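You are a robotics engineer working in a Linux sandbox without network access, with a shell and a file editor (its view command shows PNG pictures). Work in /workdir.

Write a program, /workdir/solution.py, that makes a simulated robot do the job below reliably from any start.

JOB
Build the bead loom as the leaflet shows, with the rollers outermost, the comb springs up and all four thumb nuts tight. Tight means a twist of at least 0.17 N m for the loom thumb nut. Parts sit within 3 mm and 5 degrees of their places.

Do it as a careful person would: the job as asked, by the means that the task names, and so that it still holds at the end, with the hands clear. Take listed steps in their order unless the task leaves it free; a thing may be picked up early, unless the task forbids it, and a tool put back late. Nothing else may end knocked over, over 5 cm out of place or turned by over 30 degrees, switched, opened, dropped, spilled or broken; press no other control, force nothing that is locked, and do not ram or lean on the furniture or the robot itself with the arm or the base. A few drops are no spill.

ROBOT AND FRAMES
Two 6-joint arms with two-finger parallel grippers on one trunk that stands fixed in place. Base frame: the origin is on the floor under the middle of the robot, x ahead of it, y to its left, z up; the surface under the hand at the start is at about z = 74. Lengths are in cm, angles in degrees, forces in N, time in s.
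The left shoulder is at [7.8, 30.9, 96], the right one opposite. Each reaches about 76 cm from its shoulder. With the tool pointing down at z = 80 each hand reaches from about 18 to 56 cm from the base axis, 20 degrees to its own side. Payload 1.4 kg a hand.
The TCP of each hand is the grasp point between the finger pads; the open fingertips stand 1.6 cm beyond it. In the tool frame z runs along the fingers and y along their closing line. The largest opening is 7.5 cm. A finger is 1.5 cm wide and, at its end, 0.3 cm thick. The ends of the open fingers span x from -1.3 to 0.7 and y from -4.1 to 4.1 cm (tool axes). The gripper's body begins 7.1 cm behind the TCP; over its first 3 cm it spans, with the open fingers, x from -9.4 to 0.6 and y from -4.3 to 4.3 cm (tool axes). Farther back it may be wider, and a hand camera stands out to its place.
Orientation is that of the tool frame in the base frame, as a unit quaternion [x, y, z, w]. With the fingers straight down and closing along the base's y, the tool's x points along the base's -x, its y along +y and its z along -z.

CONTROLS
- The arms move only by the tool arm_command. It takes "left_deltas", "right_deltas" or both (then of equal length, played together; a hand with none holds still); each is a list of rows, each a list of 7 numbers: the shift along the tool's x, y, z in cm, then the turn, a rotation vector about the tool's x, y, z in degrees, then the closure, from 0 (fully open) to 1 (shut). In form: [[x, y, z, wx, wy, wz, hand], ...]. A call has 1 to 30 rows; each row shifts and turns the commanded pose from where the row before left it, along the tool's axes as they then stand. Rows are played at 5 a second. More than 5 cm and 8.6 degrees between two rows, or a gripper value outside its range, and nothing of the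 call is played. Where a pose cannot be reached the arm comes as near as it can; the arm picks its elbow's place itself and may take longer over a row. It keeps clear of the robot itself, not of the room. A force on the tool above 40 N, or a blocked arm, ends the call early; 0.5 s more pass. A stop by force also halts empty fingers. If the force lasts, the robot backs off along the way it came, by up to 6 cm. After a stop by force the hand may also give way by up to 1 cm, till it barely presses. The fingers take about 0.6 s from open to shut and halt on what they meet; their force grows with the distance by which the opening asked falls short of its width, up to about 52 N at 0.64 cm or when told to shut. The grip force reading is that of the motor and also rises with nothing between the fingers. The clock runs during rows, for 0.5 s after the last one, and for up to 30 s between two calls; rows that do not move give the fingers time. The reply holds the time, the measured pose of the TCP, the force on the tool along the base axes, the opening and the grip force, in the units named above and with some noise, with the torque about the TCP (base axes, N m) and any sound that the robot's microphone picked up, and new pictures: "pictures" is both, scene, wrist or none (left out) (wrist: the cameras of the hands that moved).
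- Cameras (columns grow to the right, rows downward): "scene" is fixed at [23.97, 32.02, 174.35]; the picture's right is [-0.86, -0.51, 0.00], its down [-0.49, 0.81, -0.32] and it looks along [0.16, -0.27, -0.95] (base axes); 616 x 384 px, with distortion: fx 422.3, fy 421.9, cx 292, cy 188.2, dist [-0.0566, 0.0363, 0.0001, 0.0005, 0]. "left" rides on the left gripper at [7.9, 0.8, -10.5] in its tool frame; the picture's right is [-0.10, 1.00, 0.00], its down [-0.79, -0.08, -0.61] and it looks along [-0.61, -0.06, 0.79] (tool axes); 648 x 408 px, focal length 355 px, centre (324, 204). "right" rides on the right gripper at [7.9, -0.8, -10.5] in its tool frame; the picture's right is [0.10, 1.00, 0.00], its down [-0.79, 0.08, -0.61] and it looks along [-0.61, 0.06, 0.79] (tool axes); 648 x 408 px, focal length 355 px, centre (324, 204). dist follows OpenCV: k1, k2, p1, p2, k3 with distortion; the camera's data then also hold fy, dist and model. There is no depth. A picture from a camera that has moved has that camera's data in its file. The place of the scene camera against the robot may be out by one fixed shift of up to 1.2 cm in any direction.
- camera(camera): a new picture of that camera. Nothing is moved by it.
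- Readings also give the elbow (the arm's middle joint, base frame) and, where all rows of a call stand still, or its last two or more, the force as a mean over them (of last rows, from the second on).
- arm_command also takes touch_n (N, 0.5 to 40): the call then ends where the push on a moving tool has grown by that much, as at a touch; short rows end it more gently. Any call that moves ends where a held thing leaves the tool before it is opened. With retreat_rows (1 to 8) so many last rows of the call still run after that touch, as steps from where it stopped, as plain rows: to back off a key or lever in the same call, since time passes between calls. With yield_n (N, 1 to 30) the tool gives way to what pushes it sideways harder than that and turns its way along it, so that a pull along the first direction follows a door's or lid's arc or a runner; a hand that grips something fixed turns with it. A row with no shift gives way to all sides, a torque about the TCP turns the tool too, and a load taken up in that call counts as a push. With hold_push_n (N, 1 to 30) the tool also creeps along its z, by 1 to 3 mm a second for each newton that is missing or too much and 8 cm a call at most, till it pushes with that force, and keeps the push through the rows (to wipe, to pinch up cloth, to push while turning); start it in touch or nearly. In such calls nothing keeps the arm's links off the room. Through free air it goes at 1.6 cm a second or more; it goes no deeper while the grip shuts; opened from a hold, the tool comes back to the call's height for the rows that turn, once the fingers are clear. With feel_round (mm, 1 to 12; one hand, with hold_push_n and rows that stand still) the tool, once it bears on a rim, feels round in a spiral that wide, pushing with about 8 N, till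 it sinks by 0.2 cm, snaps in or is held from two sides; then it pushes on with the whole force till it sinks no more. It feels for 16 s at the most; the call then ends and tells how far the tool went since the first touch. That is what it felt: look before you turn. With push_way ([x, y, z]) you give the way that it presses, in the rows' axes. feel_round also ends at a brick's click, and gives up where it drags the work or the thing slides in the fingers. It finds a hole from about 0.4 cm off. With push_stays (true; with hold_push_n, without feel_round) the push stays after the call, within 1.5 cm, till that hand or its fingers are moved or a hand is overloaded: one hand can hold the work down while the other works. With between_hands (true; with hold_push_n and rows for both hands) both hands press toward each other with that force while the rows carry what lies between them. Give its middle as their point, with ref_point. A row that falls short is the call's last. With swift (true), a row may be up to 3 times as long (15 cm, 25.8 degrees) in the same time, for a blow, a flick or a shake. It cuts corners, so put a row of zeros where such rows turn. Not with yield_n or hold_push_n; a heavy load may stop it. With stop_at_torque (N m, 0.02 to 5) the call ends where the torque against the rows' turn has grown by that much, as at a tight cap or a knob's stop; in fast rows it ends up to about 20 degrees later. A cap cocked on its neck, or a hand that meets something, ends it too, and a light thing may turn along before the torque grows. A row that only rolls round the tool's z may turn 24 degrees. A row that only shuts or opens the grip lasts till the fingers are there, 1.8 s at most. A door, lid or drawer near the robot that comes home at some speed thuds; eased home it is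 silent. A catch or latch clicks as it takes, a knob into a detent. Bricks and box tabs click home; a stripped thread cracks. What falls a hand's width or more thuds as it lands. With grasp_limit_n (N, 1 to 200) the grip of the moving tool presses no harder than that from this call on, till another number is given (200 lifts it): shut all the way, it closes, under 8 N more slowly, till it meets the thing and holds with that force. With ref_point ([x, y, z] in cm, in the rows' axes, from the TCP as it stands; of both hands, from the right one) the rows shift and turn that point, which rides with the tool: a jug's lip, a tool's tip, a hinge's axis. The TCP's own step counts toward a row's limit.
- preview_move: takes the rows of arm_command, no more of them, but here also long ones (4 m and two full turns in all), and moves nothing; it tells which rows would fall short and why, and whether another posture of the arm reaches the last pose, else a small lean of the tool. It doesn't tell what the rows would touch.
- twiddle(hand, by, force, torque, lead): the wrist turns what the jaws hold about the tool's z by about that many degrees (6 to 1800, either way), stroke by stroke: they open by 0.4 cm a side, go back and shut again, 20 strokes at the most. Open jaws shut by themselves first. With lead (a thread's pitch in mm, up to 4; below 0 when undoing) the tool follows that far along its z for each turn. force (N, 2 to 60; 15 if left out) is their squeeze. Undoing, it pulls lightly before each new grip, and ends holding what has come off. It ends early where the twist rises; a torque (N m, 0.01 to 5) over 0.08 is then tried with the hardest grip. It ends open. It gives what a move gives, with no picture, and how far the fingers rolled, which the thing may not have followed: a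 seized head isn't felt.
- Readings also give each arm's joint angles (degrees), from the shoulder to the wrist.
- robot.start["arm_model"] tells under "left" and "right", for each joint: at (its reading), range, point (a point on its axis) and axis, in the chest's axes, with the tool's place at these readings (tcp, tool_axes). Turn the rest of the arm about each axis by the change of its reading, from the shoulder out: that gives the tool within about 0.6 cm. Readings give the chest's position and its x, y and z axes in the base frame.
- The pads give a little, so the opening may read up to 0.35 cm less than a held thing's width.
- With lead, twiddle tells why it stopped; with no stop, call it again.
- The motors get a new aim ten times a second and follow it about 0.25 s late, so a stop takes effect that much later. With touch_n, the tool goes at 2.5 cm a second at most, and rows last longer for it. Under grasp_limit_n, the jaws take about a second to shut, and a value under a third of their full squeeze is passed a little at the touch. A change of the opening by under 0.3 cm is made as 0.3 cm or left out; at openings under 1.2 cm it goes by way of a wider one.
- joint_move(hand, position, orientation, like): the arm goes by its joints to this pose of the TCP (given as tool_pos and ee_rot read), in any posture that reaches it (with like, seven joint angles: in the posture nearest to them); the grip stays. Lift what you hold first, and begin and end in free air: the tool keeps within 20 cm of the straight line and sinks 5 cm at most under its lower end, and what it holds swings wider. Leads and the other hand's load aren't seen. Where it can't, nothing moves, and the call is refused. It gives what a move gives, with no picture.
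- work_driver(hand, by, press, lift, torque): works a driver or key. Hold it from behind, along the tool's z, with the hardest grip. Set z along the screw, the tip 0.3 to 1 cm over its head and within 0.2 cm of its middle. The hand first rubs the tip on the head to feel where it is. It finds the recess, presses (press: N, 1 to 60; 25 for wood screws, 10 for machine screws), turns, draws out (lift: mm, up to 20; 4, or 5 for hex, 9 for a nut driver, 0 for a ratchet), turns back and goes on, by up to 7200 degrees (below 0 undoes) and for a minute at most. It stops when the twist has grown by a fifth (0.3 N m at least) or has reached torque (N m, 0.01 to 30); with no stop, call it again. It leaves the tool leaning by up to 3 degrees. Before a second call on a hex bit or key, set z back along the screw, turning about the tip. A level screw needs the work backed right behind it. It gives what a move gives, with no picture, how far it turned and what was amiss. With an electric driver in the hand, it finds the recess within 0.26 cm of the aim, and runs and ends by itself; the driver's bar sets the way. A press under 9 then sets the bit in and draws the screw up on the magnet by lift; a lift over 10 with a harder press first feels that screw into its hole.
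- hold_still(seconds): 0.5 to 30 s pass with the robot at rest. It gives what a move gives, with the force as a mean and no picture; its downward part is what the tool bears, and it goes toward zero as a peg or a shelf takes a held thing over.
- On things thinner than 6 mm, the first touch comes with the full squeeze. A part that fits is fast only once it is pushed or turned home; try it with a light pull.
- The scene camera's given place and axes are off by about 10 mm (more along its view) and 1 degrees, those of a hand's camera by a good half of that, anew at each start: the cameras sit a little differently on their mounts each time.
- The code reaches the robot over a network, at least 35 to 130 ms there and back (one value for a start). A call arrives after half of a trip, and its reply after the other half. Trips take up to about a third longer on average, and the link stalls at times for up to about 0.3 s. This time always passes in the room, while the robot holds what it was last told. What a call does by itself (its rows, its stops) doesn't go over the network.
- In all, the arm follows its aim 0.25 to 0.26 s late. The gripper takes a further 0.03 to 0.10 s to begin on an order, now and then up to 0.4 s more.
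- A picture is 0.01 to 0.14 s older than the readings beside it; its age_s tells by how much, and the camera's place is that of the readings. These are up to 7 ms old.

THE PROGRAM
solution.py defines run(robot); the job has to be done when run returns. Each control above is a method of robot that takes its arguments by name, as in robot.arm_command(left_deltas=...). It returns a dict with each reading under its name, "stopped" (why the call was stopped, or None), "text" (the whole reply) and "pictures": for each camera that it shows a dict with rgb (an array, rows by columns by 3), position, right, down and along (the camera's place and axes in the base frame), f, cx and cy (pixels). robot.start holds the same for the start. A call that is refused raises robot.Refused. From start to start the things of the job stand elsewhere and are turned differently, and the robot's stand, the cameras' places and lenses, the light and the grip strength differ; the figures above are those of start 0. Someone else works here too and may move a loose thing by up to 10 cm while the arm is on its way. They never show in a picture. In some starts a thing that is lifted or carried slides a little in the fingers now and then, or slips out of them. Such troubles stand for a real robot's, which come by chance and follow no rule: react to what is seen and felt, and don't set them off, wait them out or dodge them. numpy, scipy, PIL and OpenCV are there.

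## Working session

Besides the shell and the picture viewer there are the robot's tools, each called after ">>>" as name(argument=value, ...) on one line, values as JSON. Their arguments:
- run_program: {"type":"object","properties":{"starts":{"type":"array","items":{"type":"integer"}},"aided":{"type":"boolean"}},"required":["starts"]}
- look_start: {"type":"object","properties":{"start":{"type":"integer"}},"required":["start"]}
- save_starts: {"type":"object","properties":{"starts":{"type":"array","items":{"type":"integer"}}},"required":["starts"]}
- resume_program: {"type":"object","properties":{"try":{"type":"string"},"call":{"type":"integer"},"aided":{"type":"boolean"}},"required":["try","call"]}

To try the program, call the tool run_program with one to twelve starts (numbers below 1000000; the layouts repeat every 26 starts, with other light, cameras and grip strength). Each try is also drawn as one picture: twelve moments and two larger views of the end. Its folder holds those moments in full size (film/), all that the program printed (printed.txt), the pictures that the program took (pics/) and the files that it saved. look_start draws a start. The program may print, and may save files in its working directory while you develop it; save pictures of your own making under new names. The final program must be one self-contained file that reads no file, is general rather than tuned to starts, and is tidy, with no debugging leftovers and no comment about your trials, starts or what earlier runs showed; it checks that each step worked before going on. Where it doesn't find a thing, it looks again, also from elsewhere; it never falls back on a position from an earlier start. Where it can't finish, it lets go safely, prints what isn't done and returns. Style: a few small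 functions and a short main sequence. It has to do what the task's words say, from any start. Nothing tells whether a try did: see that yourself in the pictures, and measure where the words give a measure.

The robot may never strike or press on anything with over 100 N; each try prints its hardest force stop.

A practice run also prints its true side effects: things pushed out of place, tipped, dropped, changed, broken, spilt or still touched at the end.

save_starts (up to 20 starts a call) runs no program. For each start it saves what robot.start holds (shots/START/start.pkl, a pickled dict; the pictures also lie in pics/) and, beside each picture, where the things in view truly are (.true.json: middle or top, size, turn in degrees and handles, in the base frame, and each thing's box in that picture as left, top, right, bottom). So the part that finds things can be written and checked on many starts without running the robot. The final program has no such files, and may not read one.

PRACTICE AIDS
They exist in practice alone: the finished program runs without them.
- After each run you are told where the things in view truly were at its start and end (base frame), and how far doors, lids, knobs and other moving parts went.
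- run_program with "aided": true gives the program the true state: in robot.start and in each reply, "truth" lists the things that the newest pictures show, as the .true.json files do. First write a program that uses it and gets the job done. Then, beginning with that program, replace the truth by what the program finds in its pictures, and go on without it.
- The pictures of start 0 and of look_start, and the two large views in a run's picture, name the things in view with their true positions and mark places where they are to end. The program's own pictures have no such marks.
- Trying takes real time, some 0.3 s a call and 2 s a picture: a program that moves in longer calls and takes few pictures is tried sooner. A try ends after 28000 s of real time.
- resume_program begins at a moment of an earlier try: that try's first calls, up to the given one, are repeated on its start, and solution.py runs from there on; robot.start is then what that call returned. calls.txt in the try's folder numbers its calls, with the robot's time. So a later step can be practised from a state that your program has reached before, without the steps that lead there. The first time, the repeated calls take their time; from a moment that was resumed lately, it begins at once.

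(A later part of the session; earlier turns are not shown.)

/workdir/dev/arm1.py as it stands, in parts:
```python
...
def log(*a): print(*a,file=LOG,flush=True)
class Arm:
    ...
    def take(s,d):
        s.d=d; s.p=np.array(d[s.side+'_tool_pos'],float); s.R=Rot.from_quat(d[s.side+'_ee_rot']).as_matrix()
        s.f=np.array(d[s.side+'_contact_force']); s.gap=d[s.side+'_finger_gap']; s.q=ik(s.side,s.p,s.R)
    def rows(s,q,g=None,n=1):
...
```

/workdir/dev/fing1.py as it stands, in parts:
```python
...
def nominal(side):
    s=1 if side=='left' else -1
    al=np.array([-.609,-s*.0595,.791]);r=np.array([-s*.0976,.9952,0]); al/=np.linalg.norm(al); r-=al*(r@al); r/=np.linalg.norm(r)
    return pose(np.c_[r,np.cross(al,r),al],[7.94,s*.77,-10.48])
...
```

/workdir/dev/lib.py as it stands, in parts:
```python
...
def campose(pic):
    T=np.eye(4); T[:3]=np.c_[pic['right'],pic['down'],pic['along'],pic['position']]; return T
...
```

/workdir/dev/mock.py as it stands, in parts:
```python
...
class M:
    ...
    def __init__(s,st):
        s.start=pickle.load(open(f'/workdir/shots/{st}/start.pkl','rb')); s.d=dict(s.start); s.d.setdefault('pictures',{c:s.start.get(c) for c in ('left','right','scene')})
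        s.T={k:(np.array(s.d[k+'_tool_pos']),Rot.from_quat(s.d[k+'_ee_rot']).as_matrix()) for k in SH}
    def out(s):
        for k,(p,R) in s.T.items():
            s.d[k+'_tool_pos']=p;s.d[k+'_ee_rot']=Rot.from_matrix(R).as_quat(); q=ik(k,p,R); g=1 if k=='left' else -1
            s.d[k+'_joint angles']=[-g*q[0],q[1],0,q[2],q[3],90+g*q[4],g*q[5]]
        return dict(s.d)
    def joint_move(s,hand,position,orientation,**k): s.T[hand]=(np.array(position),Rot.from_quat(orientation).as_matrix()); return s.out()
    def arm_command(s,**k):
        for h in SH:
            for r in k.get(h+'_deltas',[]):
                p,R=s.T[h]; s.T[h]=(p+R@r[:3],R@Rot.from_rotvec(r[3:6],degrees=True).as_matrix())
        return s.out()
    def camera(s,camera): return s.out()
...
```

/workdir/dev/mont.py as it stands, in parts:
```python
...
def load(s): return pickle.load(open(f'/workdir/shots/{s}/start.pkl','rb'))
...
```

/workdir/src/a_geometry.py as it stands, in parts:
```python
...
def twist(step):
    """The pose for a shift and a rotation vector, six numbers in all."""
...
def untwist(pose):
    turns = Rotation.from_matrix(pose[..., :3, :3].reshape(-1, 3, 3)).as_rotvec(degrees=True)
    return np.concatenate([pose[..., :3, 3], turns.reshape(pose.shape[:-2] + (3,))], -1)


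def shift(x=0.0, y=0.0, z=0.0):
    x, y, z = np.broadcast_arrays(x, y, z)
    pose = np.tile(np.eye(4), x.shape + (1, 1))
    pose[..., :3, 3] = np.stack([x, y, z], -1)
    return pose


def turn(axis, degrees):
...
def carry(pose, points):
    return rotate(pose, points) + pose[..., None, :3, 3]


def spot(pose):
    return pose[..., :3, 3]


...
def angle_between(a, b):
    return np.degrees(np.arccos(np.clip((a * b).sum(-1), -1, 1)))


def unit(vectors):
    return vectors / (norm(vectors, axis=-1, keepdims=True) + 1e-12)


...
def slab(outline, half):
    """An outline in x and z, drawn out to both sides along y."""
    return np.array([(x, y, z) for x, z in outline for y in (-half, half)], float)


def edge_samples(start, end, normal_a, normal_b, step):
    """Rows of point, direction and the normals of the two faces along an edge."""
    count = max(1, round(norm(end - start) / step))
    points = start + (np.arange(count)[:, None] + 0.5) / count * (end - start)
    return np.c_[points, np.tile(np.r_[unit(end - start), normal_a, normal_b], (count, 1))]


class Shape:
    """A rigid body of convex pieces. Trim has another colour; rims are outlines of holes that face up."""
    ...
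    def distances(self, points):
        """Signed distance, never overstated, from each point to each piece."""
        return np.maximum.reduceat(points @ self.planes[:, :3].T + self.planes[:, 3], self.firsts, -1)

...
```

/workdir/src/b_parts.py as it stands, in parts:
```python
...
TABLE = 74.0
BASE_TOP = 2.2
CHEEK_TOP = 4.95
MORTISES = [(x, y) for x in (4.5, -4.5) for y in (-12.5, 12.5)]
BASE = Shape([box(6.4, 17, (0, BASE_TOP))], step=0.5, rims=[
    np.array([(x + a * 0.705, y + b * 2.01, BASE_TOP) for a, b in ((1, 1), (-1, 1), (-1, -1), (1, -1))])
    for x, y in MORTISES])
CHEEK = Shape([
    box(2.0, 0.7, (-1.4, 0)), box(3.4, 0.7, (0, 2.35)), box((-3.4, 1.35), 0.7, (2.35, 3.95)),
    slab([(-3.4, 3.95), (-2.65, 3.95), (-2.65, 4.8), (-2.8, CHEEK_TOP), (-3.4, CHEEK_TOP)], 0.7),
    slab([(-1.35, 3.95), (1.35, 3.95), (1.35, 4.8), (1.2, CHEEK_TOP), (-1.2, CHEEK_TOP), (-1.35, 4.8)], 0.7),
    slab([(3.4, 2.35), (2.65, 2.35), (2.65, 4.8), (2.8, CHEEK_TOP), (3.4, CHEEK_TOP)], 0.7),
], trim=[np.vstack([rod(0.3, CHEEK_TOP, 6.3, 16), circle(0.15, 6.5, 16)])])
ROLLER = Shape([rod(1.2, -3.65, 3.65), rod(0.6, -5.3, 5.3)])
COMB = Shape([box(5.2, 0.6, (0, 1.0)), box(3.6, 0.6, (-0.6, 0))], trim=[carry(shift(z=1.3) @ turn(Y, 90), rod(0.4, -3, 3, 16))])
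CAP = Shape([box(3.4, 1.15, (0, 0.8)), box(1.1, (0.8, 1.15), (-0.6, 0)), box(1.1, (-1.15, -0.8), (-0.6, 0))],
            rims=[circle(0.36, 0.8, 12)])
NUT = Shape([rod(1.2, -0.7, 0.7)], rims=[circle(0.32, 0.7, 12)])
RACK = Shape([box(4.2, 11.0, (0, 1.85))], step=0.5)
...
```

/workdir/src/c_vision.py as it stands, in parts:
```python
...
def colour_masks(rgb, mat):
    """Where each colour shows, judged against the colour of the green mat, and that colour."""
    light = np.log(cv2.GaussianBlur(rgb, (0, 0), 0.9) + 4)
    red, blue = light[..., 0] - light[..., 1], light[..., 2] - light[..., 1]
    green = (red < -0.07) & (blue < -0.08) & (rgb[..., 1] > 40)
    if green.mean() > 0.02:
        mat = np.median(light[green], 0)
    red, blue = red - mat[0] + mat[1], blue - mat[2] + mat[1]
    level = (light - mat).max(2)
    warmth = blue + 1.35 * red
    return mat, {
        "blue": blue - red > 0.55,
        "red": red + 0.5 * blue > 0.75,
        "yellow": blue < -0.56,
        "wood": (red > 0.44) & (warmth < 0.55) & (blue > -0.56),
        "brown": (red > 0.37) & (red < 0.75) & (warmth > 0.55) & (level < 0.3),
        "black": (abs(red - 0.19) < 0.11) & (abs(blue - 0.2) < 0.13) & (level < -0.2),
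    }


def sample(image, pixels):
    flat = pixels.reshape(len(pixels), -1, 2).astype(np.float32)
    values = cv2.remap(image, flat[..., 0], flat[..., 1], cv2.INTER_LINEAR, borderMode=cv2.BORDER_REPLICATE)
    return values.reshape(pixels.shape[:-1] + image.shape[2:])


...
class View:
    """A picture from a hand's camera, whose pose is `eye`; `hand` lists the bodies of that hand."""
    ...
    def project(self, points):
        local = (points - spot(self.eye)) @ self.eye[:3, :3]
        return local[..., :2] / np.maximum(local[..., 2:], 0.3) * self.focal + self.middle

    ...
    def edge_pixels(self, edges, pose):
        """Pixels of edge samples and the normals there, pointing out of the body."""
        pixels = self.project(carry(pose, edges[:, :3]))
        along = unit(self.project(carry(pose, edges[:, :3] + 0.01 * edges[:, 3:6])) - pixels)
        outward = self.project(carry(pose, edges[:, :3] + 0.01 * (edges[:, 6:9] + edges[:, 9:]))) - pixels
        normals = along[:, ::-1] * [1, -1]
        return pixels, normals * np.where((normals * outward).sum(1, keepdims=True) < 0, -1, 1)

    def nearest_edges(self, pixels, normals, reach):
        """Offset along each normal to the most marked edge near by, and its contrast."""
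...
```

View /workdir/view/a.png

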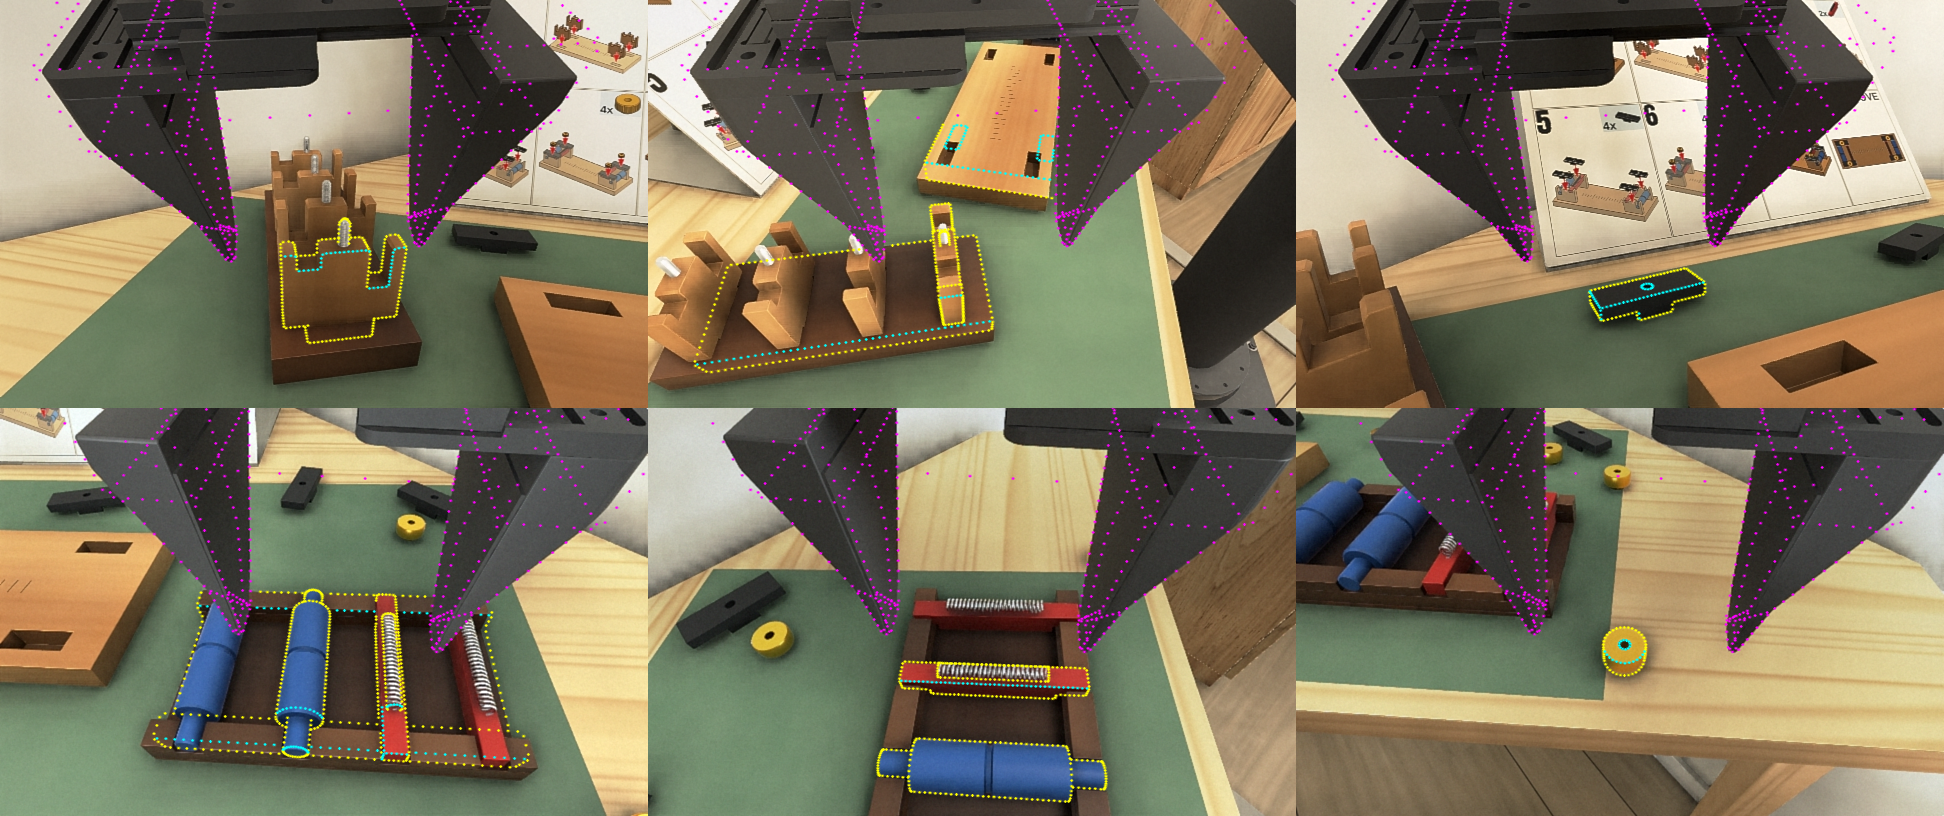

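```bash
cd /workdir/src; cat > d_hand.py <<'E'
# ---------------------------------------------------------------- the hand

OPEN = 7.5


def finger(side):
    """A finger whose pad lies at y = 0 and whose back is towards that side."""
    tip = [(0.65, 0, 1.6), (0.65, 0.3, 1.6), (-0.81, 0, 1.6), (-0.81, 0.3, 1.6)]
    knee = [(0.62, 0.05, -1.0), (0.62, 0.72, -1.0), (-2.93, 0.1, -1.0), (-2.93, 0.6, -1.0)]
    root = [(0.6, 0.15, -4.6), (0.6, 2.21, -4.6), (-5.87, 0.23, -4.6), (-5.87, 2.0, -4.6)]
    pieces = [np.array(tip + knee), np.array(knee + root), box((-9, 0.7), (0.1, 2.45), (-7.1, -4.6))]
    return Shape([piece * [1, side, 1] for piece in pieces], step=0.45)


FINGERS = {side: finger(side) for side in (-1, 1)}
PALM = Shape([box((-9.4, 0.8), 4.8, (-10.1, -6.4))], step=1.5)
WRIST_POINTS = np.vstack([box((6.6, 10.2), 2.4, (-13, -9)), box(8.4, 0.1, (-11, -10))[4:],
                          rod(4.5, -26, -11, 8) - [4.4, 0, 0]])


def hand_bodies(tool, gap):
    return [(PALM, tool)] + [(shape, tool @ shift(y=side * gap / 2)) for side, shape in FINGERS.items()]


def hand_points(gap):
    """Points all over the hand and its camera, in the tool's frame."""
    clouds = [carry(pose, np.vstack([shape.corners, shape.edges[shape.edges[:, Z] > -1.5, :3], shape.edges[::4, :3]]))
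              for shape, pose in hand_bodies(np.eye(4), gap)]
    return np.vstack(clouds + [WRIST_POINTS])


def finger_outline(gap, camera_y):
    """The fingers' edges that stand out against the table in the hand's own camera."""
    lines = []
    for side in (-1, 1):
        edges = [((0.65, 0.31, 1.45), (0.62, 0.72, -0.85)), ((0.62, 0.72, -1.0), (0.6, 2.21, -4.6)),
                 ((0.65, 0.05, 1.6), (0.65, 0.26, 1.6))]
        if gap / 2 - side * camera_y > 0.6:
            edges += [((-0.81, 0.01, 1.6), (-5.71, 0.23, -4.4)), ((0.65, 0.01, 1.6), (-0.81, 0.01, 1.6))]
        for ends in edges:
            start, end = (np.array(ends) + [0, gap / 2, 0]) * [1, side, 1]
            lines.append(edge_samples(start, end, np.zeros(3), np.zeros(3), 0.25))
    return np.vstack(lines)


def fit_camera_mount(views, gaps, mount):
    """The camera's pose in the tool's frame, from pictures of the fingers at several gaps."""
    outlines = [finger_outline(gap, mount[Y, 3]) for gap in gaps]

    def pixels(steps, view, outline):
        return view.project(carry(view.eye @ inv(twist(steps) @ mount), outline[:, :3]))

    def nearness(view):
        contrast = norm(np.dstack(np.gradient(cv2.GaussianBlur(view.image, (0, 0), 1), axis=(0, 1))), axis=2)
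        grey = cv2.dilate(view.grey.astype(np.uint8), np.ones((7, 7)))
        return cv2.distanceTransform(((contrast < 4) | (grey == 0)).astype(np.uint8), cv2.DIST_L2, 3)

    spread = np.array([0.6, 0.6, 0.6, 0.7, 0.7, 0.7])
    maps, best = [nearness(view) for view in views], None
    for _ in range(4):
        step = np.zeros(6)
        for width, limit in ((1, 20), (0.4, 8), (0.15, 4)):
            steps = step + RANDOM.normal(size=(2500, 6)) * spread * width
            cost = sum(np.minimum(sample(near, pixels(steps, view, outline)), limit).mean(1)
                       for near, view, outline in zip(maps, views, outlines))
            step = steps[cost.argmin()]
        for reach in (6, 4, 3, 2, 2):
            found = []
            for view, outline in zip(views, outlines):
                places, normals = view.edge_pixels(outline, view.eye @ inv(twist(step) @ mount))
                offsets, contrast = view.nearest_edges(places, normals, reach)
                found.append((view, outline[contrast > 8], (places + offsets[:, None] * normals)[contrast > 8], normals[contrast > 8]))
            fit = least_squares(lambda s: np.concatenate([((pixels(s, v, o) - p) * n).sum(1) for v, o, p, n in found] + [0.2 * s / spread]),
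                                step, loss="cauchy", f_scale=reach / 5)
            step = fit.x
        share = (abs(fit.fun[:-6]) < 0.7).sum() / sum(map(len, outlines))
        if best is None or share > best[0]:
            best = share, twist(step) @ mount
        if share > 0.8:
            break
    return best


E
cat > e_arm.py <<'E'
# ---------------------------------------------------------------- the arms

DOWN = turn(Y, 180)
WRIST = shift(4.4, 0, 16.63)
LINKS = np.array([26.4, 25.224, 7.4])
ELBOW_BEND = 13.76
LOWEST = np.array([-140, -60, 24, -86, -86, -116.0])
HIGHEST = np.array([140, 110, 165, 86, 86, 116.0])
FRICTION = np.array([0.42, 1.6, 0.95, 1.2, 1.15, 0.92])   # how far a moving joint trails its command
DROOP = np.array([0.05, 0.25, 0.05, 0.05, 0, -0.05])      # how far a free joint rests beyond its command
FLEX = np.array([0.33, 0.04, 0.03, 0.07, 0.1, 0.08])      # share of that lag by which the link trails the motor
DOUBT = np.array([1.5] * 3 + [2.5] * 3 + [1.2] * 3 + [0.6] * 2 + [0.12] * 3 + [0.6] * 3)


class Trouble(Exception):
    """A step did not work out and has to be planned anew."""


def pointing(yaw, pitch=0.0, roll=0.0):
    """The tool's orientation, its fingers leaning forward by the pitch."""
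    return turn(Z, yaw) @ turn(Y, -np.asarray(pitch)) @ turn(X, roll) @ DOWN


def link_angles(q):
    return np.radians(np.cumsum(q[..., 1:4], -1) - [0, ELBOW_BEND, 0])


def wrist_turn(q):
    return turn(Y, q[..., 1:4].sum(-1) - 180) @ turn(X, q[..., 4]) @ turn(Z, q[..., 5]) @ DOWN


def forward(q):
    """The tool's pose relative to the shoulder for joint angles."""
    links = link_angles(q)
    return turn(Z, q[..., 0]) @ shift(2 + np.sin(links) @ LINKS, 0, np.cos(links) @ LINKS) @ wrist_turn(q) @ WRIST


def inverse(pose):
    """Joint angles for a pose relative to the shoulder; NaN where it is out of reach."""
    x, y, z = np.moveaxis(spot(pose @ inv(WRIST)), -1, 0)
    swing = np.degrees(np.arctan2(y, x))
    m = turn(Z, -swing) @ pose @ DOWN
    lean = np.arctan2(m[..., 0, 2], m[..., 2, 2]) + np.pi
    out, up = np.hypot(x, y) - 2 - LINKS[2] * np.sin(lean), z - LINKS[2] * np.cos(lean)
    cosine = (out ** 2 + up ** 2 - LINKS[0] ** 2 - LINKS[1] ** 2) / (2 * LINKS[0] * LINKS[1])
    elbow = np.arccos(np.where(abs(cosine) <= 1, cosine, np.nan))
    shoulder = np.arctan2(out, up) - np.arctan2(LINKS[1] * np.sin(elbow), LINKS[0] + LINKS[1] * np.cos(elbow))
    rest = [shoulder, elbow, lean - shoulder - elbow, -np.arcsin(np.clip(m[..., 1, 2], -1, 1)), np.arctan2(m[..., 1, 0], m[..., 1, 1])]
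    return np.stack([swing, *np.degrees(rest)], -1) + [0, 0, ELBOW_BEND, -ELBOW_BEND, 0, 0]


def sag(q):
    """How far the arm's own weight bends its joints beyond their readings."""
    upper, fore, last = np.moveaxis(np.sin(link_angles(q)), -1, 0)
    hand = wrist_turn(q)[..., :3, :3] @ [-0.22, 0, 1]
    outer, none = last + hand[..., 0], 0 * last
    return np.stack([none, 0.41 * (upper + 0.7 * fore + 0.2 * outer), -0.12 * (fore + 0.3 * outer),
                     0.44 * outer, -0.24 * hand[..., 1], none], -1)


def joint_room(q):
    """Distance to the nearest joint limit; negative beyond it or out of reach."""
    return np.nan_to_num(np.minimum(q - LOWEST, HIGHEST - q).min(-1), nan=-99)


def eased(start, end, count):
    share = np.arange(1, count + 1) / count
    return start + (0.5 * share + 0.5 * share ** 2 * (3 - 2 * share))[:, None] * (end - start)


class Arm:
    """One arm. Poses are true ones: the readings corrected by what the camera has shown."""

    def __init__(self, robot, name):
        self.robot, self.name, self.side = robot, name, 1 if name == "left" else -1
        self.shoulder = shift(6, 30 * self.side, 96)
        self.errors = np.zeros(len(DOUBT))
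        self.mount = shift(7.94, 0.77 * self.side, -10.48) @ turn(Z, 5.6 * self.side) @ turn(Y, -37.7) @ turn(Z, 90)
        self.mat = np.log([94.0, 114.0, 92.0])
        self.closure, self.load = 0.0, None
        self.read(robot.start)
        self.command = self.motors.copy()

    def read(self, reply):
        """Takes in a reply; the rounded joint readings are sharpened by the tool's pose."""
        a = reply[self.name + "_joint angles"]
        q = np.array([-self.side * a[0], a[1], a[3], a[4], self.side * (a[5] - 90), self.side * a[6]])
        pose = shift(*reply[self.name + "_tool_pos"])
        pose[:3, :3] = Rotation.from_quat(reply[self.name + "_ee_rot"]).as_matrix()
        misses = untwist(inv(pose) @ self.shoulder @ forward(q + np.vstack([np.zeros(6), np.eye(6) * 0.01]))) / np.repeat([0.015, 0.05], 3)
        slopes = np.vstack([(misses[1:] - misses[0]).T / 0.01, np.eye(6) / 0.03])
        self.motors = q - np.linalg.lstsq(slopes, np.r_[misses[0], np.zeros(6)], rcond=None)[0]
        self.gap, self.reply = reply[self.name + "_finger_gap"], reply

    @property
    def angles(self):
        return self.motors - FLEX * np.clip(self.command - self.motors, -2 * FRICTION, 2 * FRICTION)

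    @property
    def tool(self):
        return self.pose_at(self.angles)

    def pose_at(self, angles, errors=None):
        e = self.errors if errors is None else errors
        return self.shoulder @ twist(np.r_[e[6:11], 0]) @ forward(angles + sag(angles) + e[:6]) @ twist(e[11:])

    def angles_for(self, pose):
        e = self.errors
        q = inverse(inv(self.shoulder @ twist(np.r_[e[6:11], 0])) @ pose @ inv(twist(e[11:]))) - e[:6]
        return q - sag(q)

    def resync(self):
        """In free air: sets the commanded pose outright, so that it is known again."""
        q = np.clip(self.motors - DROOP, LOWEST, HIGHEST)
        pose = self.shoulder @ forward(q)
        try:
            self.read(self.robot.joint_move(hand=self.name, position=spot(pose).tolist(),
                                            orientation=Rotation.from_matrix(pose[:3, :3]).as_quat().tolist()))
            self.command = q
        except self.robot.Refused:
            self.command = self.motors - DROOP

    def play(self, commands, closures=None, **options):
        """Runs through commanded joint angles, one to a row. Returns why the robot stopped, if it did."""
        closures = np.broadcast_to(self.closure if closures is None else closures, len(commands))
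        rows, ends = [], [self.command]
        for command, closure in zip(np.clip(commands, LOWEST - 2, HIGHEST + 2), closures):
            for parts in itertools.count(1):
                path = np.linspace(ends[-1], command, parts + 1)
                steps = untwist(inv(forward(path[:-1])) @ forward(path[1:]))
                if norm(steps[:, :3], axis=1).max() < 4.9 and norm(steps[:, 3:], axis=1).max() < 8.5:
                    break
            rows += [[*map(float, step), float(closure)] for step in steps]
            ends += list(path[1:])
        for first in range(0, len(rows), 30):
            batch = rows[first:first + 30]
            self.read(self.robot.arm_command(**{self.name + "_deltas": batch}, **options))
            self.command, self.closure = ends[first + len(batch)], batch[-1][6]
            if self.reply["stopped"]:
                self.command = self.motors - DROOP
                return self.reply["stopped"]
        return None

    def lead(self, change, share=1.0):
        """How far the command has to be ahead of the joints for them to make such a change."""
        return share * FRICTION * (1 + FLEX) * np.sign(change) * (abs(change) > 0.06) - DROOP

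    def follow(self, path, **options):
        """Takes the joints along a path, the command leading by their friction."""
        path = np.vstack([self.angles, path])
        changes = np.diff(path, axis=0)
        changes = np.where(abs(changes.sum(0)) > 0.1, changes * 20, 0)
        commands = path[1:] + self.lead(changes, 0.8)
        return self.play(np.vstack([path[0] + self.lead(changes[0], 0.8), commands]), **options)

    def glide(self, goal, step=1.0, **options):
        """Moves the tool straight to a pose, by about that many cm a row."""
        way = untwist(inv(self.tool) @ goal)
        count = int(max(norm(way[:3]) / step, norm(way[3:]) / (3 * step))) + 1
        path = self.angles_for(self.tool @ twist(eased(np.zeros(6), way, count)))
        if joint_room(path).min() < -1.5:
            raise Trouble("the way is out of reach")
        return self.follow(path, **options)

    def settle(self, goal, point=(0, 0, 0), within=0.06, tries=12):
        """Brings a point of the tool onto the line along which the shoulder alone would lower it to its goal."""
        here = shift(*point)
        nudges = np.vstack([np.zeros(6), np.eye(6) * 0.01])
        tolerance = np.array([within, within, 0.2, 0.9, 0.9, 0.6])
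        for attempt in range(tries + 1):
            poses = self.pose_at(self.angles + nudges) @ here
            misses = np.c_[spot(goal @ here) - spot(poses), untwist(goal @ here @ inv(poses))[:, 3:]]
            fall = misses[2, :3] - misses[0, :3]
            misses[:, :2] -= misses[:, 2:3] * fall[:2] / fall[2]
            misses /= tolerance
            size = max(norm(misses[0, :2]), abs(misses[0, 2:]).max())
            if size < 1 or attempt == tries:
                return size
            slopes, active = (misses[0] - misses[1:]).T / 0.01, np.ones(6, bool)
            for _ in range(3):
                change = np.linalg.lstsq(np.vstack([slopes * active, np.diag([2.5, 1.5, 2.5, 1, 1, 0.6])]), np.r_[misses[0], np.zeros(6)], rcond=None)[0]
                active = abs(change) > np.minimum([0.06, 0.15, 0.15, 0.08, 0.06, 0.15], 0.9 * abs(change).max())
            self.creep(change * active)

    def creep(self, change):
        """Moves joints by a little and lets the others rest."""
        way, lag = np.sign(change), self.command - self.motors + DROOP
        taken_up = np.maximum(way * lag, 0.7 * FRICTION)
        push = way * (taken_up + np.maximum(0.85 * abs(change), 0.1 * FRICTION))
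        stay = np.clip(lag, -0.6 * FRICTION, 0.6 * FRICTION)
        stopped = self.play([self.motors - DROOP + np.where(way != 0, push, stay)] * 2)
        if stopped:
            raise Trouble(stopped)

    def relax(self):
        self.play([self.angles - DROOP])

    def set_gap(self, gap, **options):
        self.play([self.command] * 2, np.clip(1 - gap / OPEN, 0, 1), **options)

    def look(self):
        picture = self.robot.camera(camera=self.name)["pictures"][self.name]
        view = View(picture, self.tool @ self.mount, hand_bodies(self.tool, self.gap), self.mat)
        self.mat = view.mat
        return view


E
python3 - <<'E'
import re
s=open('c_vision.py').read()
s=s.replace('''        "black": (abs(red - 0.19) < 0.11) & (abs(blue - 0.2) < 0.13) & (level < -0.2),
''','''        "grey": (abs(red - 0.19) < 0.11) & (abs(blue - 0.2) < 0.13) & (level < 0.4),
        "black": (abs(red - 0.19) < 0.11) & (abs(blue - 0.2) < 0.13) & (level < -0.2),
''')
open('c_vision.py','w').write(s)
s=open('d_hand.py').read().replace('view.grey','view.masks["grey"]'); open('d_hand.py','w').write(s)
E
cd ..; cat > /tmp/a.py <<'E'
exec(open('/workdir/dev/lib.py').read())
sys.path.insert(0,'/workdir/dev'); from fing1 import nominal; import kin
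class R: pass
out=[]
for st in range(26):
    r=R(); r.start=pickle.load(open(f'shots/{st}/start.pkl','rb')); o=[]
    for n in ('left','right'):
        A=Arm(r,n); pic=r.start['pictures'][n]
        if st==0: print(untwist(A.mount@inv(nominal(n))),A.motors,untwist(inv(campose(pic))@A.shoulder@forward(A.motors)@A.mount),A.angles_for(A.tool)-A.angles)
        v=View(pic,A.tool@A.mount,hand_bodies(A.tool,A.gap),A.mat); t=time.time(); sh,M=fit_camera_mount([v],[A.gap],A.mount); o+=[sh,*untwist(M@inv(A.mount))]
    out.append(o); print(st,np.array(o))
print(np.median(out,0),np.std(out,0),time.time()-t)
E
python3 /tmp/a.py
```

```text
[ 0.   -0.    0.    0.01  0.03  0.01] [ 25.52   6.41  96.02  78.52   0.39 -24.6 ] [ 0.04 -0.01 -0.02  0.1   0.13  0.12] [ 0. -0. -0.  0.  0. -0.]
[ 0.    0.    0.   -0.01  0.03 -0.01] [ 11.81   7.43 101.21  70.6    0.6  -11.42] [-0.08  0.03  0.02  0.11  0.11  0.13] [ 0.   -0.   -0.    0.01  0.    0.  ]
0 [ 0.87 -0.06  0.06 -0.68  0.16  0.41 -0.08  0.86  0.21  0.49  0.39 -0.01  0.44 -0.61]
1 [ 0.87  0.08 -0.41 -0.4  -0.13  0.51  0.15  0.81 -0.69 -0.34  0.6  -0.18  0.82 -0.08]
2 [ 0.84 -0.11 -0.05  0.11 -0.31  0.39 -0.79  0.87  0.15  0.63 -0.32 -0.14  0.69  0.15]
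3 [ 0.85 -0.79  0.63  0.9  -0.54  0.26  0.38  0.89  0.7  -0.05 -1.08 -0.37 -0.35  0.38]
4 [ 0.83  0.03 -0.19 -0.05  0.81  0.84 -0.19  0.82 -0.34 -0.32  0.43  0.    0.49  0.01]
5 [ 0.9   0.81 -0.01 -0.39  0.18  0.48 -0.38  0.87  0.53 -0.19 -0.2   0.55  0.95 -0.09]
6 [ 0.82  0.81  0.22  0.31  0.52  1.14  0.32  0.79 -0.28  0.07  0.76  0.11  0.69  0.15]
7 [ 0.84  0.35  0.42 -0.04 -0.1   0.88 -0.1   0.83 -1.31  0.11  0.95 -0.64  0.09 -0.2 ]
8 [ 0.84  0.09  0.28  0.43  0.26  0.89 -0.27  0.87 -0.66  0.19  1.31  0.16  0.34 -0.59]
9 [ 0.84 -0.14  0.1  -0.09  0.06  0.49  0.39  0.84  0.24 -0.59  0.22  0.02  0.95  0.19]
10 [ 0.86  0.45  0.33  0.   -0.02  0.96 -0.14  0.83  0.03  0.03 -0.07 -0.28  0.86 -0.09]
11 [ 0.76  1.07  0.47 -0.56 -0.28  0.42  0.01  0.85 -0.04  0.11 -0.38 -0.64  0.04 -0.33]
12 [ 0.85 -0.8   0.05  0.37  0.73  0.4   0.09  0.87  0.05  0.45 -0.08 -0.17  1.26 -0.24]
13 [ 0.84  0.44  0.28 -0.67  0.62  0.35 -0.08  0.79 -0.78 -0.67  0.69 -0.99  1.31 -0.5 ]
14 [ 0.83 -1.02 -0.06  0.9  -0.07  1.11 -0.38  0.85  0.21  0.2   0.34  0.28  0.96 -0.12]
15 [ 0.82  0.34  0.34  0.39  0.91  0.56  0.42  0.83 -0.27 -0.55  0.2  -0.45 -0.6  -0.67]
16 [ 0.88  0.44 -0.51  0.41  0.01 -0.01  0.18  0.84 -0.35  0.28  0.57  0.42  0.38  0.17]
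17 [ 0.9   0.64 -0.35 -0.27 -0.28  0.71  0.52  0.8   0.27  0.1   0.15  0.18  0.2  -0.5 ]
18 [ 0.87  0.31 -0.07  0.38 -0.01  0.86  0.45  0.78  0.08  0.21  0.22 -0.57  0.8   0.51]
19 [ 0.85  0.05 -0.22  0.5   0.3   0.31  0.8   0.81  0.3   0.44 -0.3  -0.54  0.26 -0.51]
20 [ 0.85  0.12  0.48 -0.08  0.34  0.89 -0.18  0.82 -0.14  0.49  0.78  0.06  0.7  -0.74]
21 [ 0.82  0.17  0.17 -0.39  0.33  1.15  0.25  0.88  0.17 -0.14 -0.5   0.05  0.42 -0.19]
22 [ 0.85 -0.21 -0.01  0.26 -0.03  0.8   0.33  0.78  0.48  0.01 -1.32 -0.33  0.14  0.33]
23 [ 0.85 -0.4   0.24  0.05 -0.46  0.06  0.21  0.86 -0.24  0.3   0.6  -0.37  0.66  0.02]
24 [ 0.85  0.26 -0.04 -0.12 -0.45  0.84  0.04  0.86  0.2   0.57 -0.52 -0.13  0.93 -0.19]
25 [ 0.87  0.49 -0.01 -0.47 -0.23  0.42 -0.23  0.87  0.2  -0.72  0.12 -0.19  0.23  0.06]
[ 0.85  0.15  0.06 -0.02 -0.    0.54  0.07  0.84  0.07  0.1   0.21 -0.15  0.57 -0.11] [0.03 0.49 0.28 0.43 0.39 0.32 0.34 0.03 0.44 0.38 0.6  0.35 0.45 0.33] 0.08653473854064941
```

```bash
cd /workdir/src; python3 - <<'E'
s=open('d_hand.py').read()
s=s.replace('''        edges = [((0.65, 0.31, 1.45), (0.62, 0.72, -0.85)), ((0.62, 0.72, -1.0), (0.6, 2.21, -4.6)),
                 ((0.65, 0.05, 1.6), (0.65, 0.26, 1.6))]''','''        edges = [((0.63, 0.31, 1.45), (0.63, 0.72, -0.85)), ((0.63, 0.72, -1.0), (0.64, 2.21, -4.6)),
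                 ((0.63, 0.05, 1.6), (0.63, 0.26, 1.6))]''')
s=s.replace('''((-0.81, 0.01, 1.6), (-5.71, 0.23, -4.4)), ((0.65, 0.01, 1.6), (-0.81, 0.01, 1.6))''','''((-0.83, 0.01, 1.59), (-5.67, 0.23, -4.46)), ((0.63, 0.01, 1.6), (-0.83, 0.01, 1.59))''')
open('d_hand.py','w').write(s)
E
cat >> b_parts.py <<'E'
ROOM = Shape([slab([(21.3, 0), (40, 0), (40, 28), (30, 28)], 21.5)] + [
    carry(turn(Z, side * 45), box((43.6, 60), 60, (0, 80))) for side in (-1, 1)], step=20)


@dataclass
class Grip:
    """Where the pads take a part (y of the frame is their closing line), and how far the tips may reach past."""
    frame: np.ndarray
    width: float
    reaches: tuple
    cost: float = 0.0


@dataclass(eq=False)
class Kind:
    """A sort of part. `alike` are the turns that leave it as it is, `rests` the ways it lies on a top."""
    name: str
    shape: Shape
    colour: str
    alike: np.ndarray
    rests: list
    grips: list
    seats: list

    def __post_init__(self):
        self.rests = [shift(z=-carry(rest, self.shape.corners)[:, Z].min()) @ rest for rest in self.rests]
        options = [(grip.frame @ turn(Y, angle) @ shift(z=reach - 1.6), grip.width, grip.cost + 0.25 * rank)
                   for grip in self.grips for rank, reach in enumerate(grip.reaches) for angle in np.arange(0, 360, 7.5)]
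        self.holds, self.widths, self.costs = map(np.array, zip(*options))


def on_cheek(x, y):
    """The pose on the base of the cheek in that mortise, its deep slot outermost."""
    return shift(x, y, BASE_TOP) @ turn(Z, np.sign(y) * 90)


LEVEL, HALF_TURN, ACROSS = np.eye(4), turn(Z, [0, 180]), turn(Z, 90)
ON_SIDE, ON_BACK = turn(X, 90), turn(X, 180)
ALL_ROUND = np.concatenate([turn(Z, np.arange(0, 360, 10)) @ flip for flip in (LEVEL, ON_BACK)])
CHEEKS = Kind("cheek", CHEEK, "wood", LEVEL[None], [LEVEL, ON_SIDE, turn(X, -90)],
              [Grip(shift(z=3.6) @ way, 1.4, (1.2,)) for way in HALF_TURN]
              + [Grip(shift(z=3.4) @ ACROSS @ way, 6.8, (0.9, 0.4), 0.5) for way in HALF_TURN],
              [on_cheek(x, y) for x, y in MORTISES])
ROLLERS = Kind("roller", ROLLER, "blue", ALL_ROUND, [turn(Y, 90)], [Grip(LEVEL, 2.4, (0.7, 0.45))],
               [shift(0, y, BASE_TOP + 2.95) @ turn(Y, 90) for y in (-14.5, 14.5)])
COMBS = Kind("comb bar", COMB, "red", HALF_TURN, [LEVEL, ON_SIDE], [Grip(shift(z=0.4), 1.2, (0.55, 0.3))],
             [shift(0, y, BASE_TOP + 3.95) for y in (-10.5, 10.5)])
CAPS = Kind("cap", CAP, "black", HALF_TURN, [LEVEL, ON_BACK, ON_SIDE],
            [Grip(shift(z=0.3), 2.3, (0.55, 0.3)), Grip(shift(z=0.45) @ ACROSS, 6.8, (0.3, 0.0, -0.2), 1.5)],
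            [on_cheek(x, y) @ shift(z=CHEEK_TOP) for x, y in MORTISES])
NUTS = Kind("thumb nut", NUT, "yellow", ALL_ROUND, [LEVEL, ON_SIDE], [Grip(LEVEL, 2.4, (0.4, 0.2, 0.0))],
            [shift(x, y, BASE_TOP + CHEEK_TOP + 1.5) for x, y in MORTISES])
KINDS = [CHEEKS, ROLLERS, COMBS, CAPS, NUTS]


@dataclass(eq=False)
class Part:
    kind: Kind
    pose: np.ndarray
    seat: int = None


E
cat > f_plan.py <<'E'
# ---------------------------------------------------------------- planning

ROBOT_STAND = Shape([box((-10, 12.5), 45, (60, 90))], step=20)
HOVER = 4.0


def clearance(clouds, bodies, enough=1.0):
    """The least distance, up to `enough`, between each cloud of points and the bodies."""
    least = np.full(clouds.shape[:-1], enough)
    lows, highs = clouds.min((0, 1)), clouds.max((0, 1))
    for shape, pose in bodies:
        corners = carry(pose, shape.corners)
        low, high = corners.min(0) - enough, corners.max(0) + enough
        if (low < highs).all() and (high > lows).all():
            near = ((clouds > low) & (clouds < high)).all(-1)
            least[near] = np.minimum(least[near], shape.distances(carry(inv(pose), clouds[near])).min(-1))
    return least.min(-1)


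def way_up(tool):
    """The steepest direction in which the hand can draw off without its pads touching the part."""
    closing = tool[..., :3, Y]
    return unit([0, 0, 1] - closing * closing[..., 2:])


def raised(tool, height):
    return shift(*np.moveaxis(way_up(tool) * height, -1, 0)) @ tool


def approach_gap(width):
    return min(width + 1.5, OPEN)


def hold_costs(arm, kind, pose, bodies, floor=TABLE):
    """For each way to hold a part that lies at this pose: its cost, and the tool's pose."""
    tools = pose @ kind.alike[:, None] @ kind.holds
    lean = angle_between(tools[..., :3, Z], np.array([0, 0, -1]))
    usable = (lean < 66) & (abs(tools[..., Z, Y]) < 0.45)
    room = np.full(lean.shape, -99.0)
    room[usable] = np.minimum(*[joint_room(arm.angles_for(raised(tools[usable], h))) for h in (0, HOVER)])
    costs = (lean / 40) ** 2 + 2 * np.clip(1 - room / 14, 0, 1) ** 2 + 6 * tools[..., Z, Y] ** 2
    costs[room < 2.5] = np.inf
    worth_checking = np.isfinite(costs) & (costs <= np.sort(costs, 0)[:12][-1])
    costs[~worth_checking] = np.inf
    for width in set(kind.widths):
        chosen = worth_checking & (kind.widths == width)
        if chosen.any():
            clouds = carry(tools[chosen], hand_points(approach_gap(width)))
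            free = clearance(clouds, bodies)
            above = clouds[..., Z].min(1) - floor
            costs[chosen] += np.where((free > 0.05) & (above > 0.1), 3 * np.clip(1 - free / 0.6, 0, 1) ** 2 + np.clip(1 - above / 0.3, 0, 1), np.inf)
    best = costs.argmin(0)
    columns = np.arange(len(best))
    return costs[best, columns], tools[best, columns]


@dataclass
class Transfer:
    """One pick and one put with the same hold. Without a seat, the part is only set down for a new hold."""
    arm: Arm
    part: Part
    hold: int
    pick: np.ndarray
    put: np.ndarray
    seat: int
    cost: float

    @property
    def width(self):
        return self.part.kind.widths[self.hold]

    @property
    def goal(self):
        return self.put @ inv(self.part.kind.holds[self.hold])


E
cd ..; cat > dev/lay.py <<'E'
def layout(st):
    seen={}
    for c in ('scene','left','right'):
        for t in json.load(open(f'/workdir/shots/{st}/pics/000_{c}.true.json'))['things']: seen[(t['name'],tuple(t['centre']))]=t
    return from_truth(seen.values())
def from_truth(T):
    parts=[];B=None
    for t in T:
        n=t['name'];P=shift(*t['centre'])@turn(Z,t['yaw'])
        if n=='loom base': B=P@turn(Z,90)@shift(z=-1.1)
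        if n=='loom cheek': parts.append(Part(CHEEKS,P@shift(z=-2.55)))
        if n=='saddle cap': parts.append(Part(CAPS,P@shift(z=-.1)))
        if n=='warp roller': parts.append(Part(ROLLERS,P@turn(X,90)))
        if n=='comb bar': parts.append(Part(COMBS,P@turn(Z,90)@shift(z=-.55)))
        if n=='loom thumb nut': parts.append(Part(NUTS,P))
    return B,parts
class Rob: pass
def arms(st=0):
    r=Rob(); r.start=pickle.load(open(f'/workdir/shots/{st}/start.pkl','rb')); return [Arm(r,n) for n in ('left','right')]
E
cat > /tmp/a.py <<'E'
exec(open('/workdir/dev/lib.py').read()); exec(open('/workdir/dev/lay.py').read())
AR=arms(); t0=time.time()
def desc(K,c,tools):
    i=(c+K.costs).argmin()
    if not np.isfinite(c[i]): return '  XX  '
    return '%.1f/%02d%s'%(c[i],angle_between(tools[i,:3,2],np.array([0,0,-1])),'w' if K.widths[i]>6 else ' ')
for st in range(26):
    B,parts=layout(st); ch=[p for p in parts if p.kind is CHEEKS]
    rack=shift(*np.mean([spot(p.pose) for p in ch],0)[:2],74)@turn(Z,untwist(ch[0].pose)[5])
    fixed=[(BASE,B),(ROOM,B),(RACK,rack),(ROBOT_STAND,LEVEL)]; line=f'{st:2d} ({B[0,3]:.0f},{B[1,3]:2.0f})'; l2=' '*10; built=[]
    for K in KINDS:
        line+=' '+K.name[:3]+' '; l2+=' seat'
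        for p in [p for p in parts if p.kind is K]:
            A=AR[0] if p.pose[1,3]>0 else AR[1]
            line+=desc(K,*hold_costs(A,K,p.pose,fixed+[(q.kind.shape,q.pose) for q in parts if q is not p and (KINDS.index(q.kind)>KINDS.index(K) or (q.kind is K and (K is not CHEEKS or q.pose[0,3]>p.pose[0,3])))]))+' '
        for s in K.seats:
            A=AR[0] if K is CHEEKS or s[1,3]>0 else AR[1]
            l2+=desc(K,*hold_costs(A,K,B@s,fixed+built))+' '; built.append((K.shape,B@s))
    print(line); 
    if st in (0,2,3,4,10,17,24): print(l2)
print(time.time()-t0)
E
python3 /tmp/a.py
```

```text
 0 (47, 7) che 0.0/00  0.0/00  0.2/14  0.6/29w  rol 0.0/00  0.0/00   com 0.0/00  0.0/00   cap 0.3/22w 1.5/45  0.6/29  0.3/22   thu 0.0/00  0.3/14  0.0/00  
           seat0.9/37  0.0/00  0.1/15  0.0/00   seat0.0/07  0.0/07   seat0.0/07  0.0/00   seat0.3/22  0.0/00  0.5/07  0.0/00   seat0.2/14  0.0/00  0.0/00  0.0/00  
 1 (44, 4) che 0.0/00  0.0/00  0.0/00  0.0/00   rol 0.0/00  0.0/00   com 0.0/00  0.0/00   cap 0.0/00  0.6/22  0.6/29w 0.3/22w  thu 0.0/00  0.6/29  0.0/00  
 2 (40, 0) che 0.0/00  0.0/00  0.0/00  0.0/00   rol 0.0/00  0.0/00   com 0.0/00  0.0/00   cap 0.1/07  0.3/22  0.3/14  0.0/00   thu 0.0/00  0.0/00  0.0/00  
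           seat0.6/29  0.0/00  0.1/15  0.0/00   seat0.0/07  0.0/07   seat0.0/00  0.0/00   seat0.2/14  0.2/14  0.3/22  0.3/22   seat0.0/00  0.0/00  0.0/00  0.0/00  
 3 (37,11) che 0.0/00  0.0/00  0.0/00  0.0/00   rol 0.0/00  0.0/00   com 0.0/00  0.0/00   cap 0.0/00  0.0/00  0.3/07  1.4/22   thu 1.4/37  0.0/00  0.0/00  
           seat0.0/07  0.0/00  0.0/00  0.0/00   seat0.0/07  0.0/07   seat0.0/00  0.0/00   seat0.5/07  0.0/00  0.5/07  0.0/00   seat0.0/00  0.0/00  0.0/00  0.0/00  
 4 (51, 4) che 0.0/00  0.0/00  0.0/00  0.1/15w  rol 0.0/00  0.0/00   com 0.0/00  0.0/00   cap 0.6/29  0.8/29w 1.3/45w 1.1/37w  thu 0.0/00  0.5/22  0.6/29  
           seat1.3/45w 0.0/07  0.6/29  0.0/00   seat0.0/07  0.0/07   seat0.1/15  0.0/07   seat0.2/14  0.1/07  0.4/22  0.0/00   seat0.3/14  0.2/14  0.0/00  0.0/00  
 5 (37,11) che 0.0/00  0.0/00  0.0/00  0.0/00   rol 0.0/00  0.0/00   com 0.0/00  0.0/00   cap 0.0/00  0.0/00  0.0/00  1.5/45   thu 0.0/00  0.0/00  0.0/07  
 6 (44, 4) che 0.0/00  0.0/00  0.0/00  0.0/00   rol 0.0/00  0.3/22   com 0.0/00  0.0/00   cap 0.2/14  0.6/29  0.3/22w 0.1/15   thu 0.0/00  0.2/14  0.0/00  
 7 (44, 4) che 0.0/00  0.0/00  0.0/00  0.0/00   rol 0.0/00  0.0/00   com 0.0/00  0.0/00   cap 0.0/00  0.3/22  1.0/37  0.3/22   thu 0.0/00  0.0/00  0.2/14  
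 8 (37, 4) che 0.0/00  0.0/00  0.0/00  0.0/00   rol 0.0/00  0.0/00   com 0.0/00  0.7/29   cap 0.0/00  0.0/00  0.0/00  0.0/00   thu 0.0/00  0.0/00  0.0/00  
 9 (47, 7) che 0.0/00  0.0/00  0.0/00  0.0/00   rol 0.0/00  0.0/00   com 0.0/00  0.0/07   cap 0.3/22  0.6/29w   XX   0.6/29w  thu 0.6/29  0.2/15  1.5/45  
10 (47,14) che 0.0/00  0.0/00  0.0/00  0.0/00   rol 0.0/00  0.0/00   com 0.0/00  0.0/00   cap 0.1/15w 0.6/29w 0.6/29w 1.0/37w  thu 0.0/00  0.1/07  3.6/45  
           seat0.4/22  0.0/00  0.0/00  0.0/00   seat0.1/14  0.0/07   seat0.3/22  0.0/00   seat1.1/29  0.0/00  0.5/07  0.0/00   seat0.6/29  0.0/00  0.1/07  0.0/00  
11 (47, 7) che 0.0/00  0.0/00  0.0/00  0.0/00   rol 0.0/00  0.0/00   com 0.3/15  0.0/00   cap 0.1/15  0.6/29  0.9/37w 1.0/37   thu 0.1/00  0.0/00  0.6/29  
12 (44, 4) che 0.0/00  0.0/00  0.0/00  0.0/00   rol 0.0/00  0.3/22   com 0.0/00  0.0/00   cap 0.1/07  0.3/22  0.6/29  0.6/29   thu 0.0/00  0.4/22  0.0/00  
13 (44,11) che 0.0/00  0.0/00  0.0/00  0.0/07   rol 0.0/00  1.0/37   com 0.0/00  0.0/00   cap 0.0/00  0.1/00  0.5/22  0.6/29w  thu 0.6/29  0.0/00  0.0/00  
14 (47, 7) che 0.0/00  0.0/00  0.0/00  0.0/00   rol 0.0/00  0.7/30   com 0.0/00  0.0/00   cap 0.3/22w 0.6/29w 1.5/37w 0.6/29w  thu 0.6/29  0.2/14  0.0/00  
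15 (44,11) che 0.0/00  0.0/00  0.0/00  0.0/00   rol 0.0/00  0.0/00   com 0.3/22  0.0/00   cap 0.0/00  1.0/22  1.0/37  0.6/29w  thu 0.0/00  0.0/00  0.2/00  
16 (40,14) che 0.0/00  0.0/00  0.0/00  0.0/00   rol 0.0/00  0.0/00   com 0.1/07  0.0/00   cap 0.0/00  0.0/00  0.2/15  0.6/29   thu 0.0/00  0.2/14  0.0/00  
17 (44,18) che 0.0/00  0.0/00  0.0/00  0.0/00   rol 0.0/00  0.0/00   com 0.0/00  0.0/00   cap 0.8/22  0.1/15w 0.3/15w 0.6/29w  thu 0.0/00  0.6/29  0.0/07  
           seat0.0/07  0.0/00  0.0/00  0.0/00   seat0.1/07  0.0/07   seat0.3/22  0.0/00   seat0.8/29  0.0/00  0.5/07  0.0/00   seat0.5/22  0.0/00  0.1/07  0.0/00  
18 (47, 7) che 0.0/00  0.0/00  0.0/00  0.0/00   rol 0.0/00  0.0/07   com 0.3/22  0.0/00   cap 0.3/22w 0.6/29w 1.3/37w 0.6/29w  thu 0.6/29  0.0/00  0.9/37  
19 (47,14) che 0.0/00  0.0/00  0.0/00  0.4/22   rol 0.0/00  0.0/00   com   XX   0.0/00   cap 0.3/22w 0.0/00  0.6/29w   XX    thu 0.0/00  0.9/37  0.0/00  
20 (40, 7) che 0.0/00  0.0/00  0.0/00  0.0/00   rol 0.0/00  0.0/00   com 0.0/00  0.7/29   cap 0.0/00  0.0/00  0.4/22  0.9/37w  thu 0.0/00  0.0/00  0.0/00  
21 (40, 7) che 0.0/00  0.0/00  0.0/00  0.0/00   rol 0.0/00  0.0/00   com 0.0/00  0.6/29   cap 0.0/00  0.2/07  0.3/22w 0.1/15   thu 0.0/00  0.0/00  0.0/00  
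22 (47, 7) che 0.0/00  0.0/00  0.0/00  0.2/15w  rol 0.4/22  0.0/00   com 0.0/00  0.0/00   cap 0.6/29  0.6/29    XX   0.1/00   thu 0.7/30  0.0/00  0.2/14  
23 (47, 7) che 0.0/00  0.0/00  0.0/00  0.0/00   rol 0.0/00  0.0/00   com 0.0/00  0.0/00   cap 0.3/22  0.3/22w 0.9/37w 1.5/45   thu 0.8/29  0.6/29  0.6/29  
24 (47, 0) che 0.0/00  0.0/00  0.0/00  0.0/00   rol 0.0/00  0.0/00   com 0.7/29  0.0/00   cap 0.3/22w 0.6/29w 0.9/37w 0.0/00   thu 1.2/37  0.4/22  0.0/00  
           seat1.7/52  0.0/07  0.6/29  0.0/00   seat0.0/07  0.0/07   seat0.0/07  0.0/07   seat0.1/07  0.1/07  0.2/14  0.2/14   seat0.1/07  0.1/07  0.0/00  0.0/00  
25 (47,14) che 0.0/00  0.0/00  0.0/00  0.1/07   rol 0.0/00  0.0/00   com 0.0/00  0.3/14   cap 0.1/15w 0.3/22w 1.2/37  1.1/37   thu 0.1/14  1.6/45  0.0/00  
59.339688301086426
```

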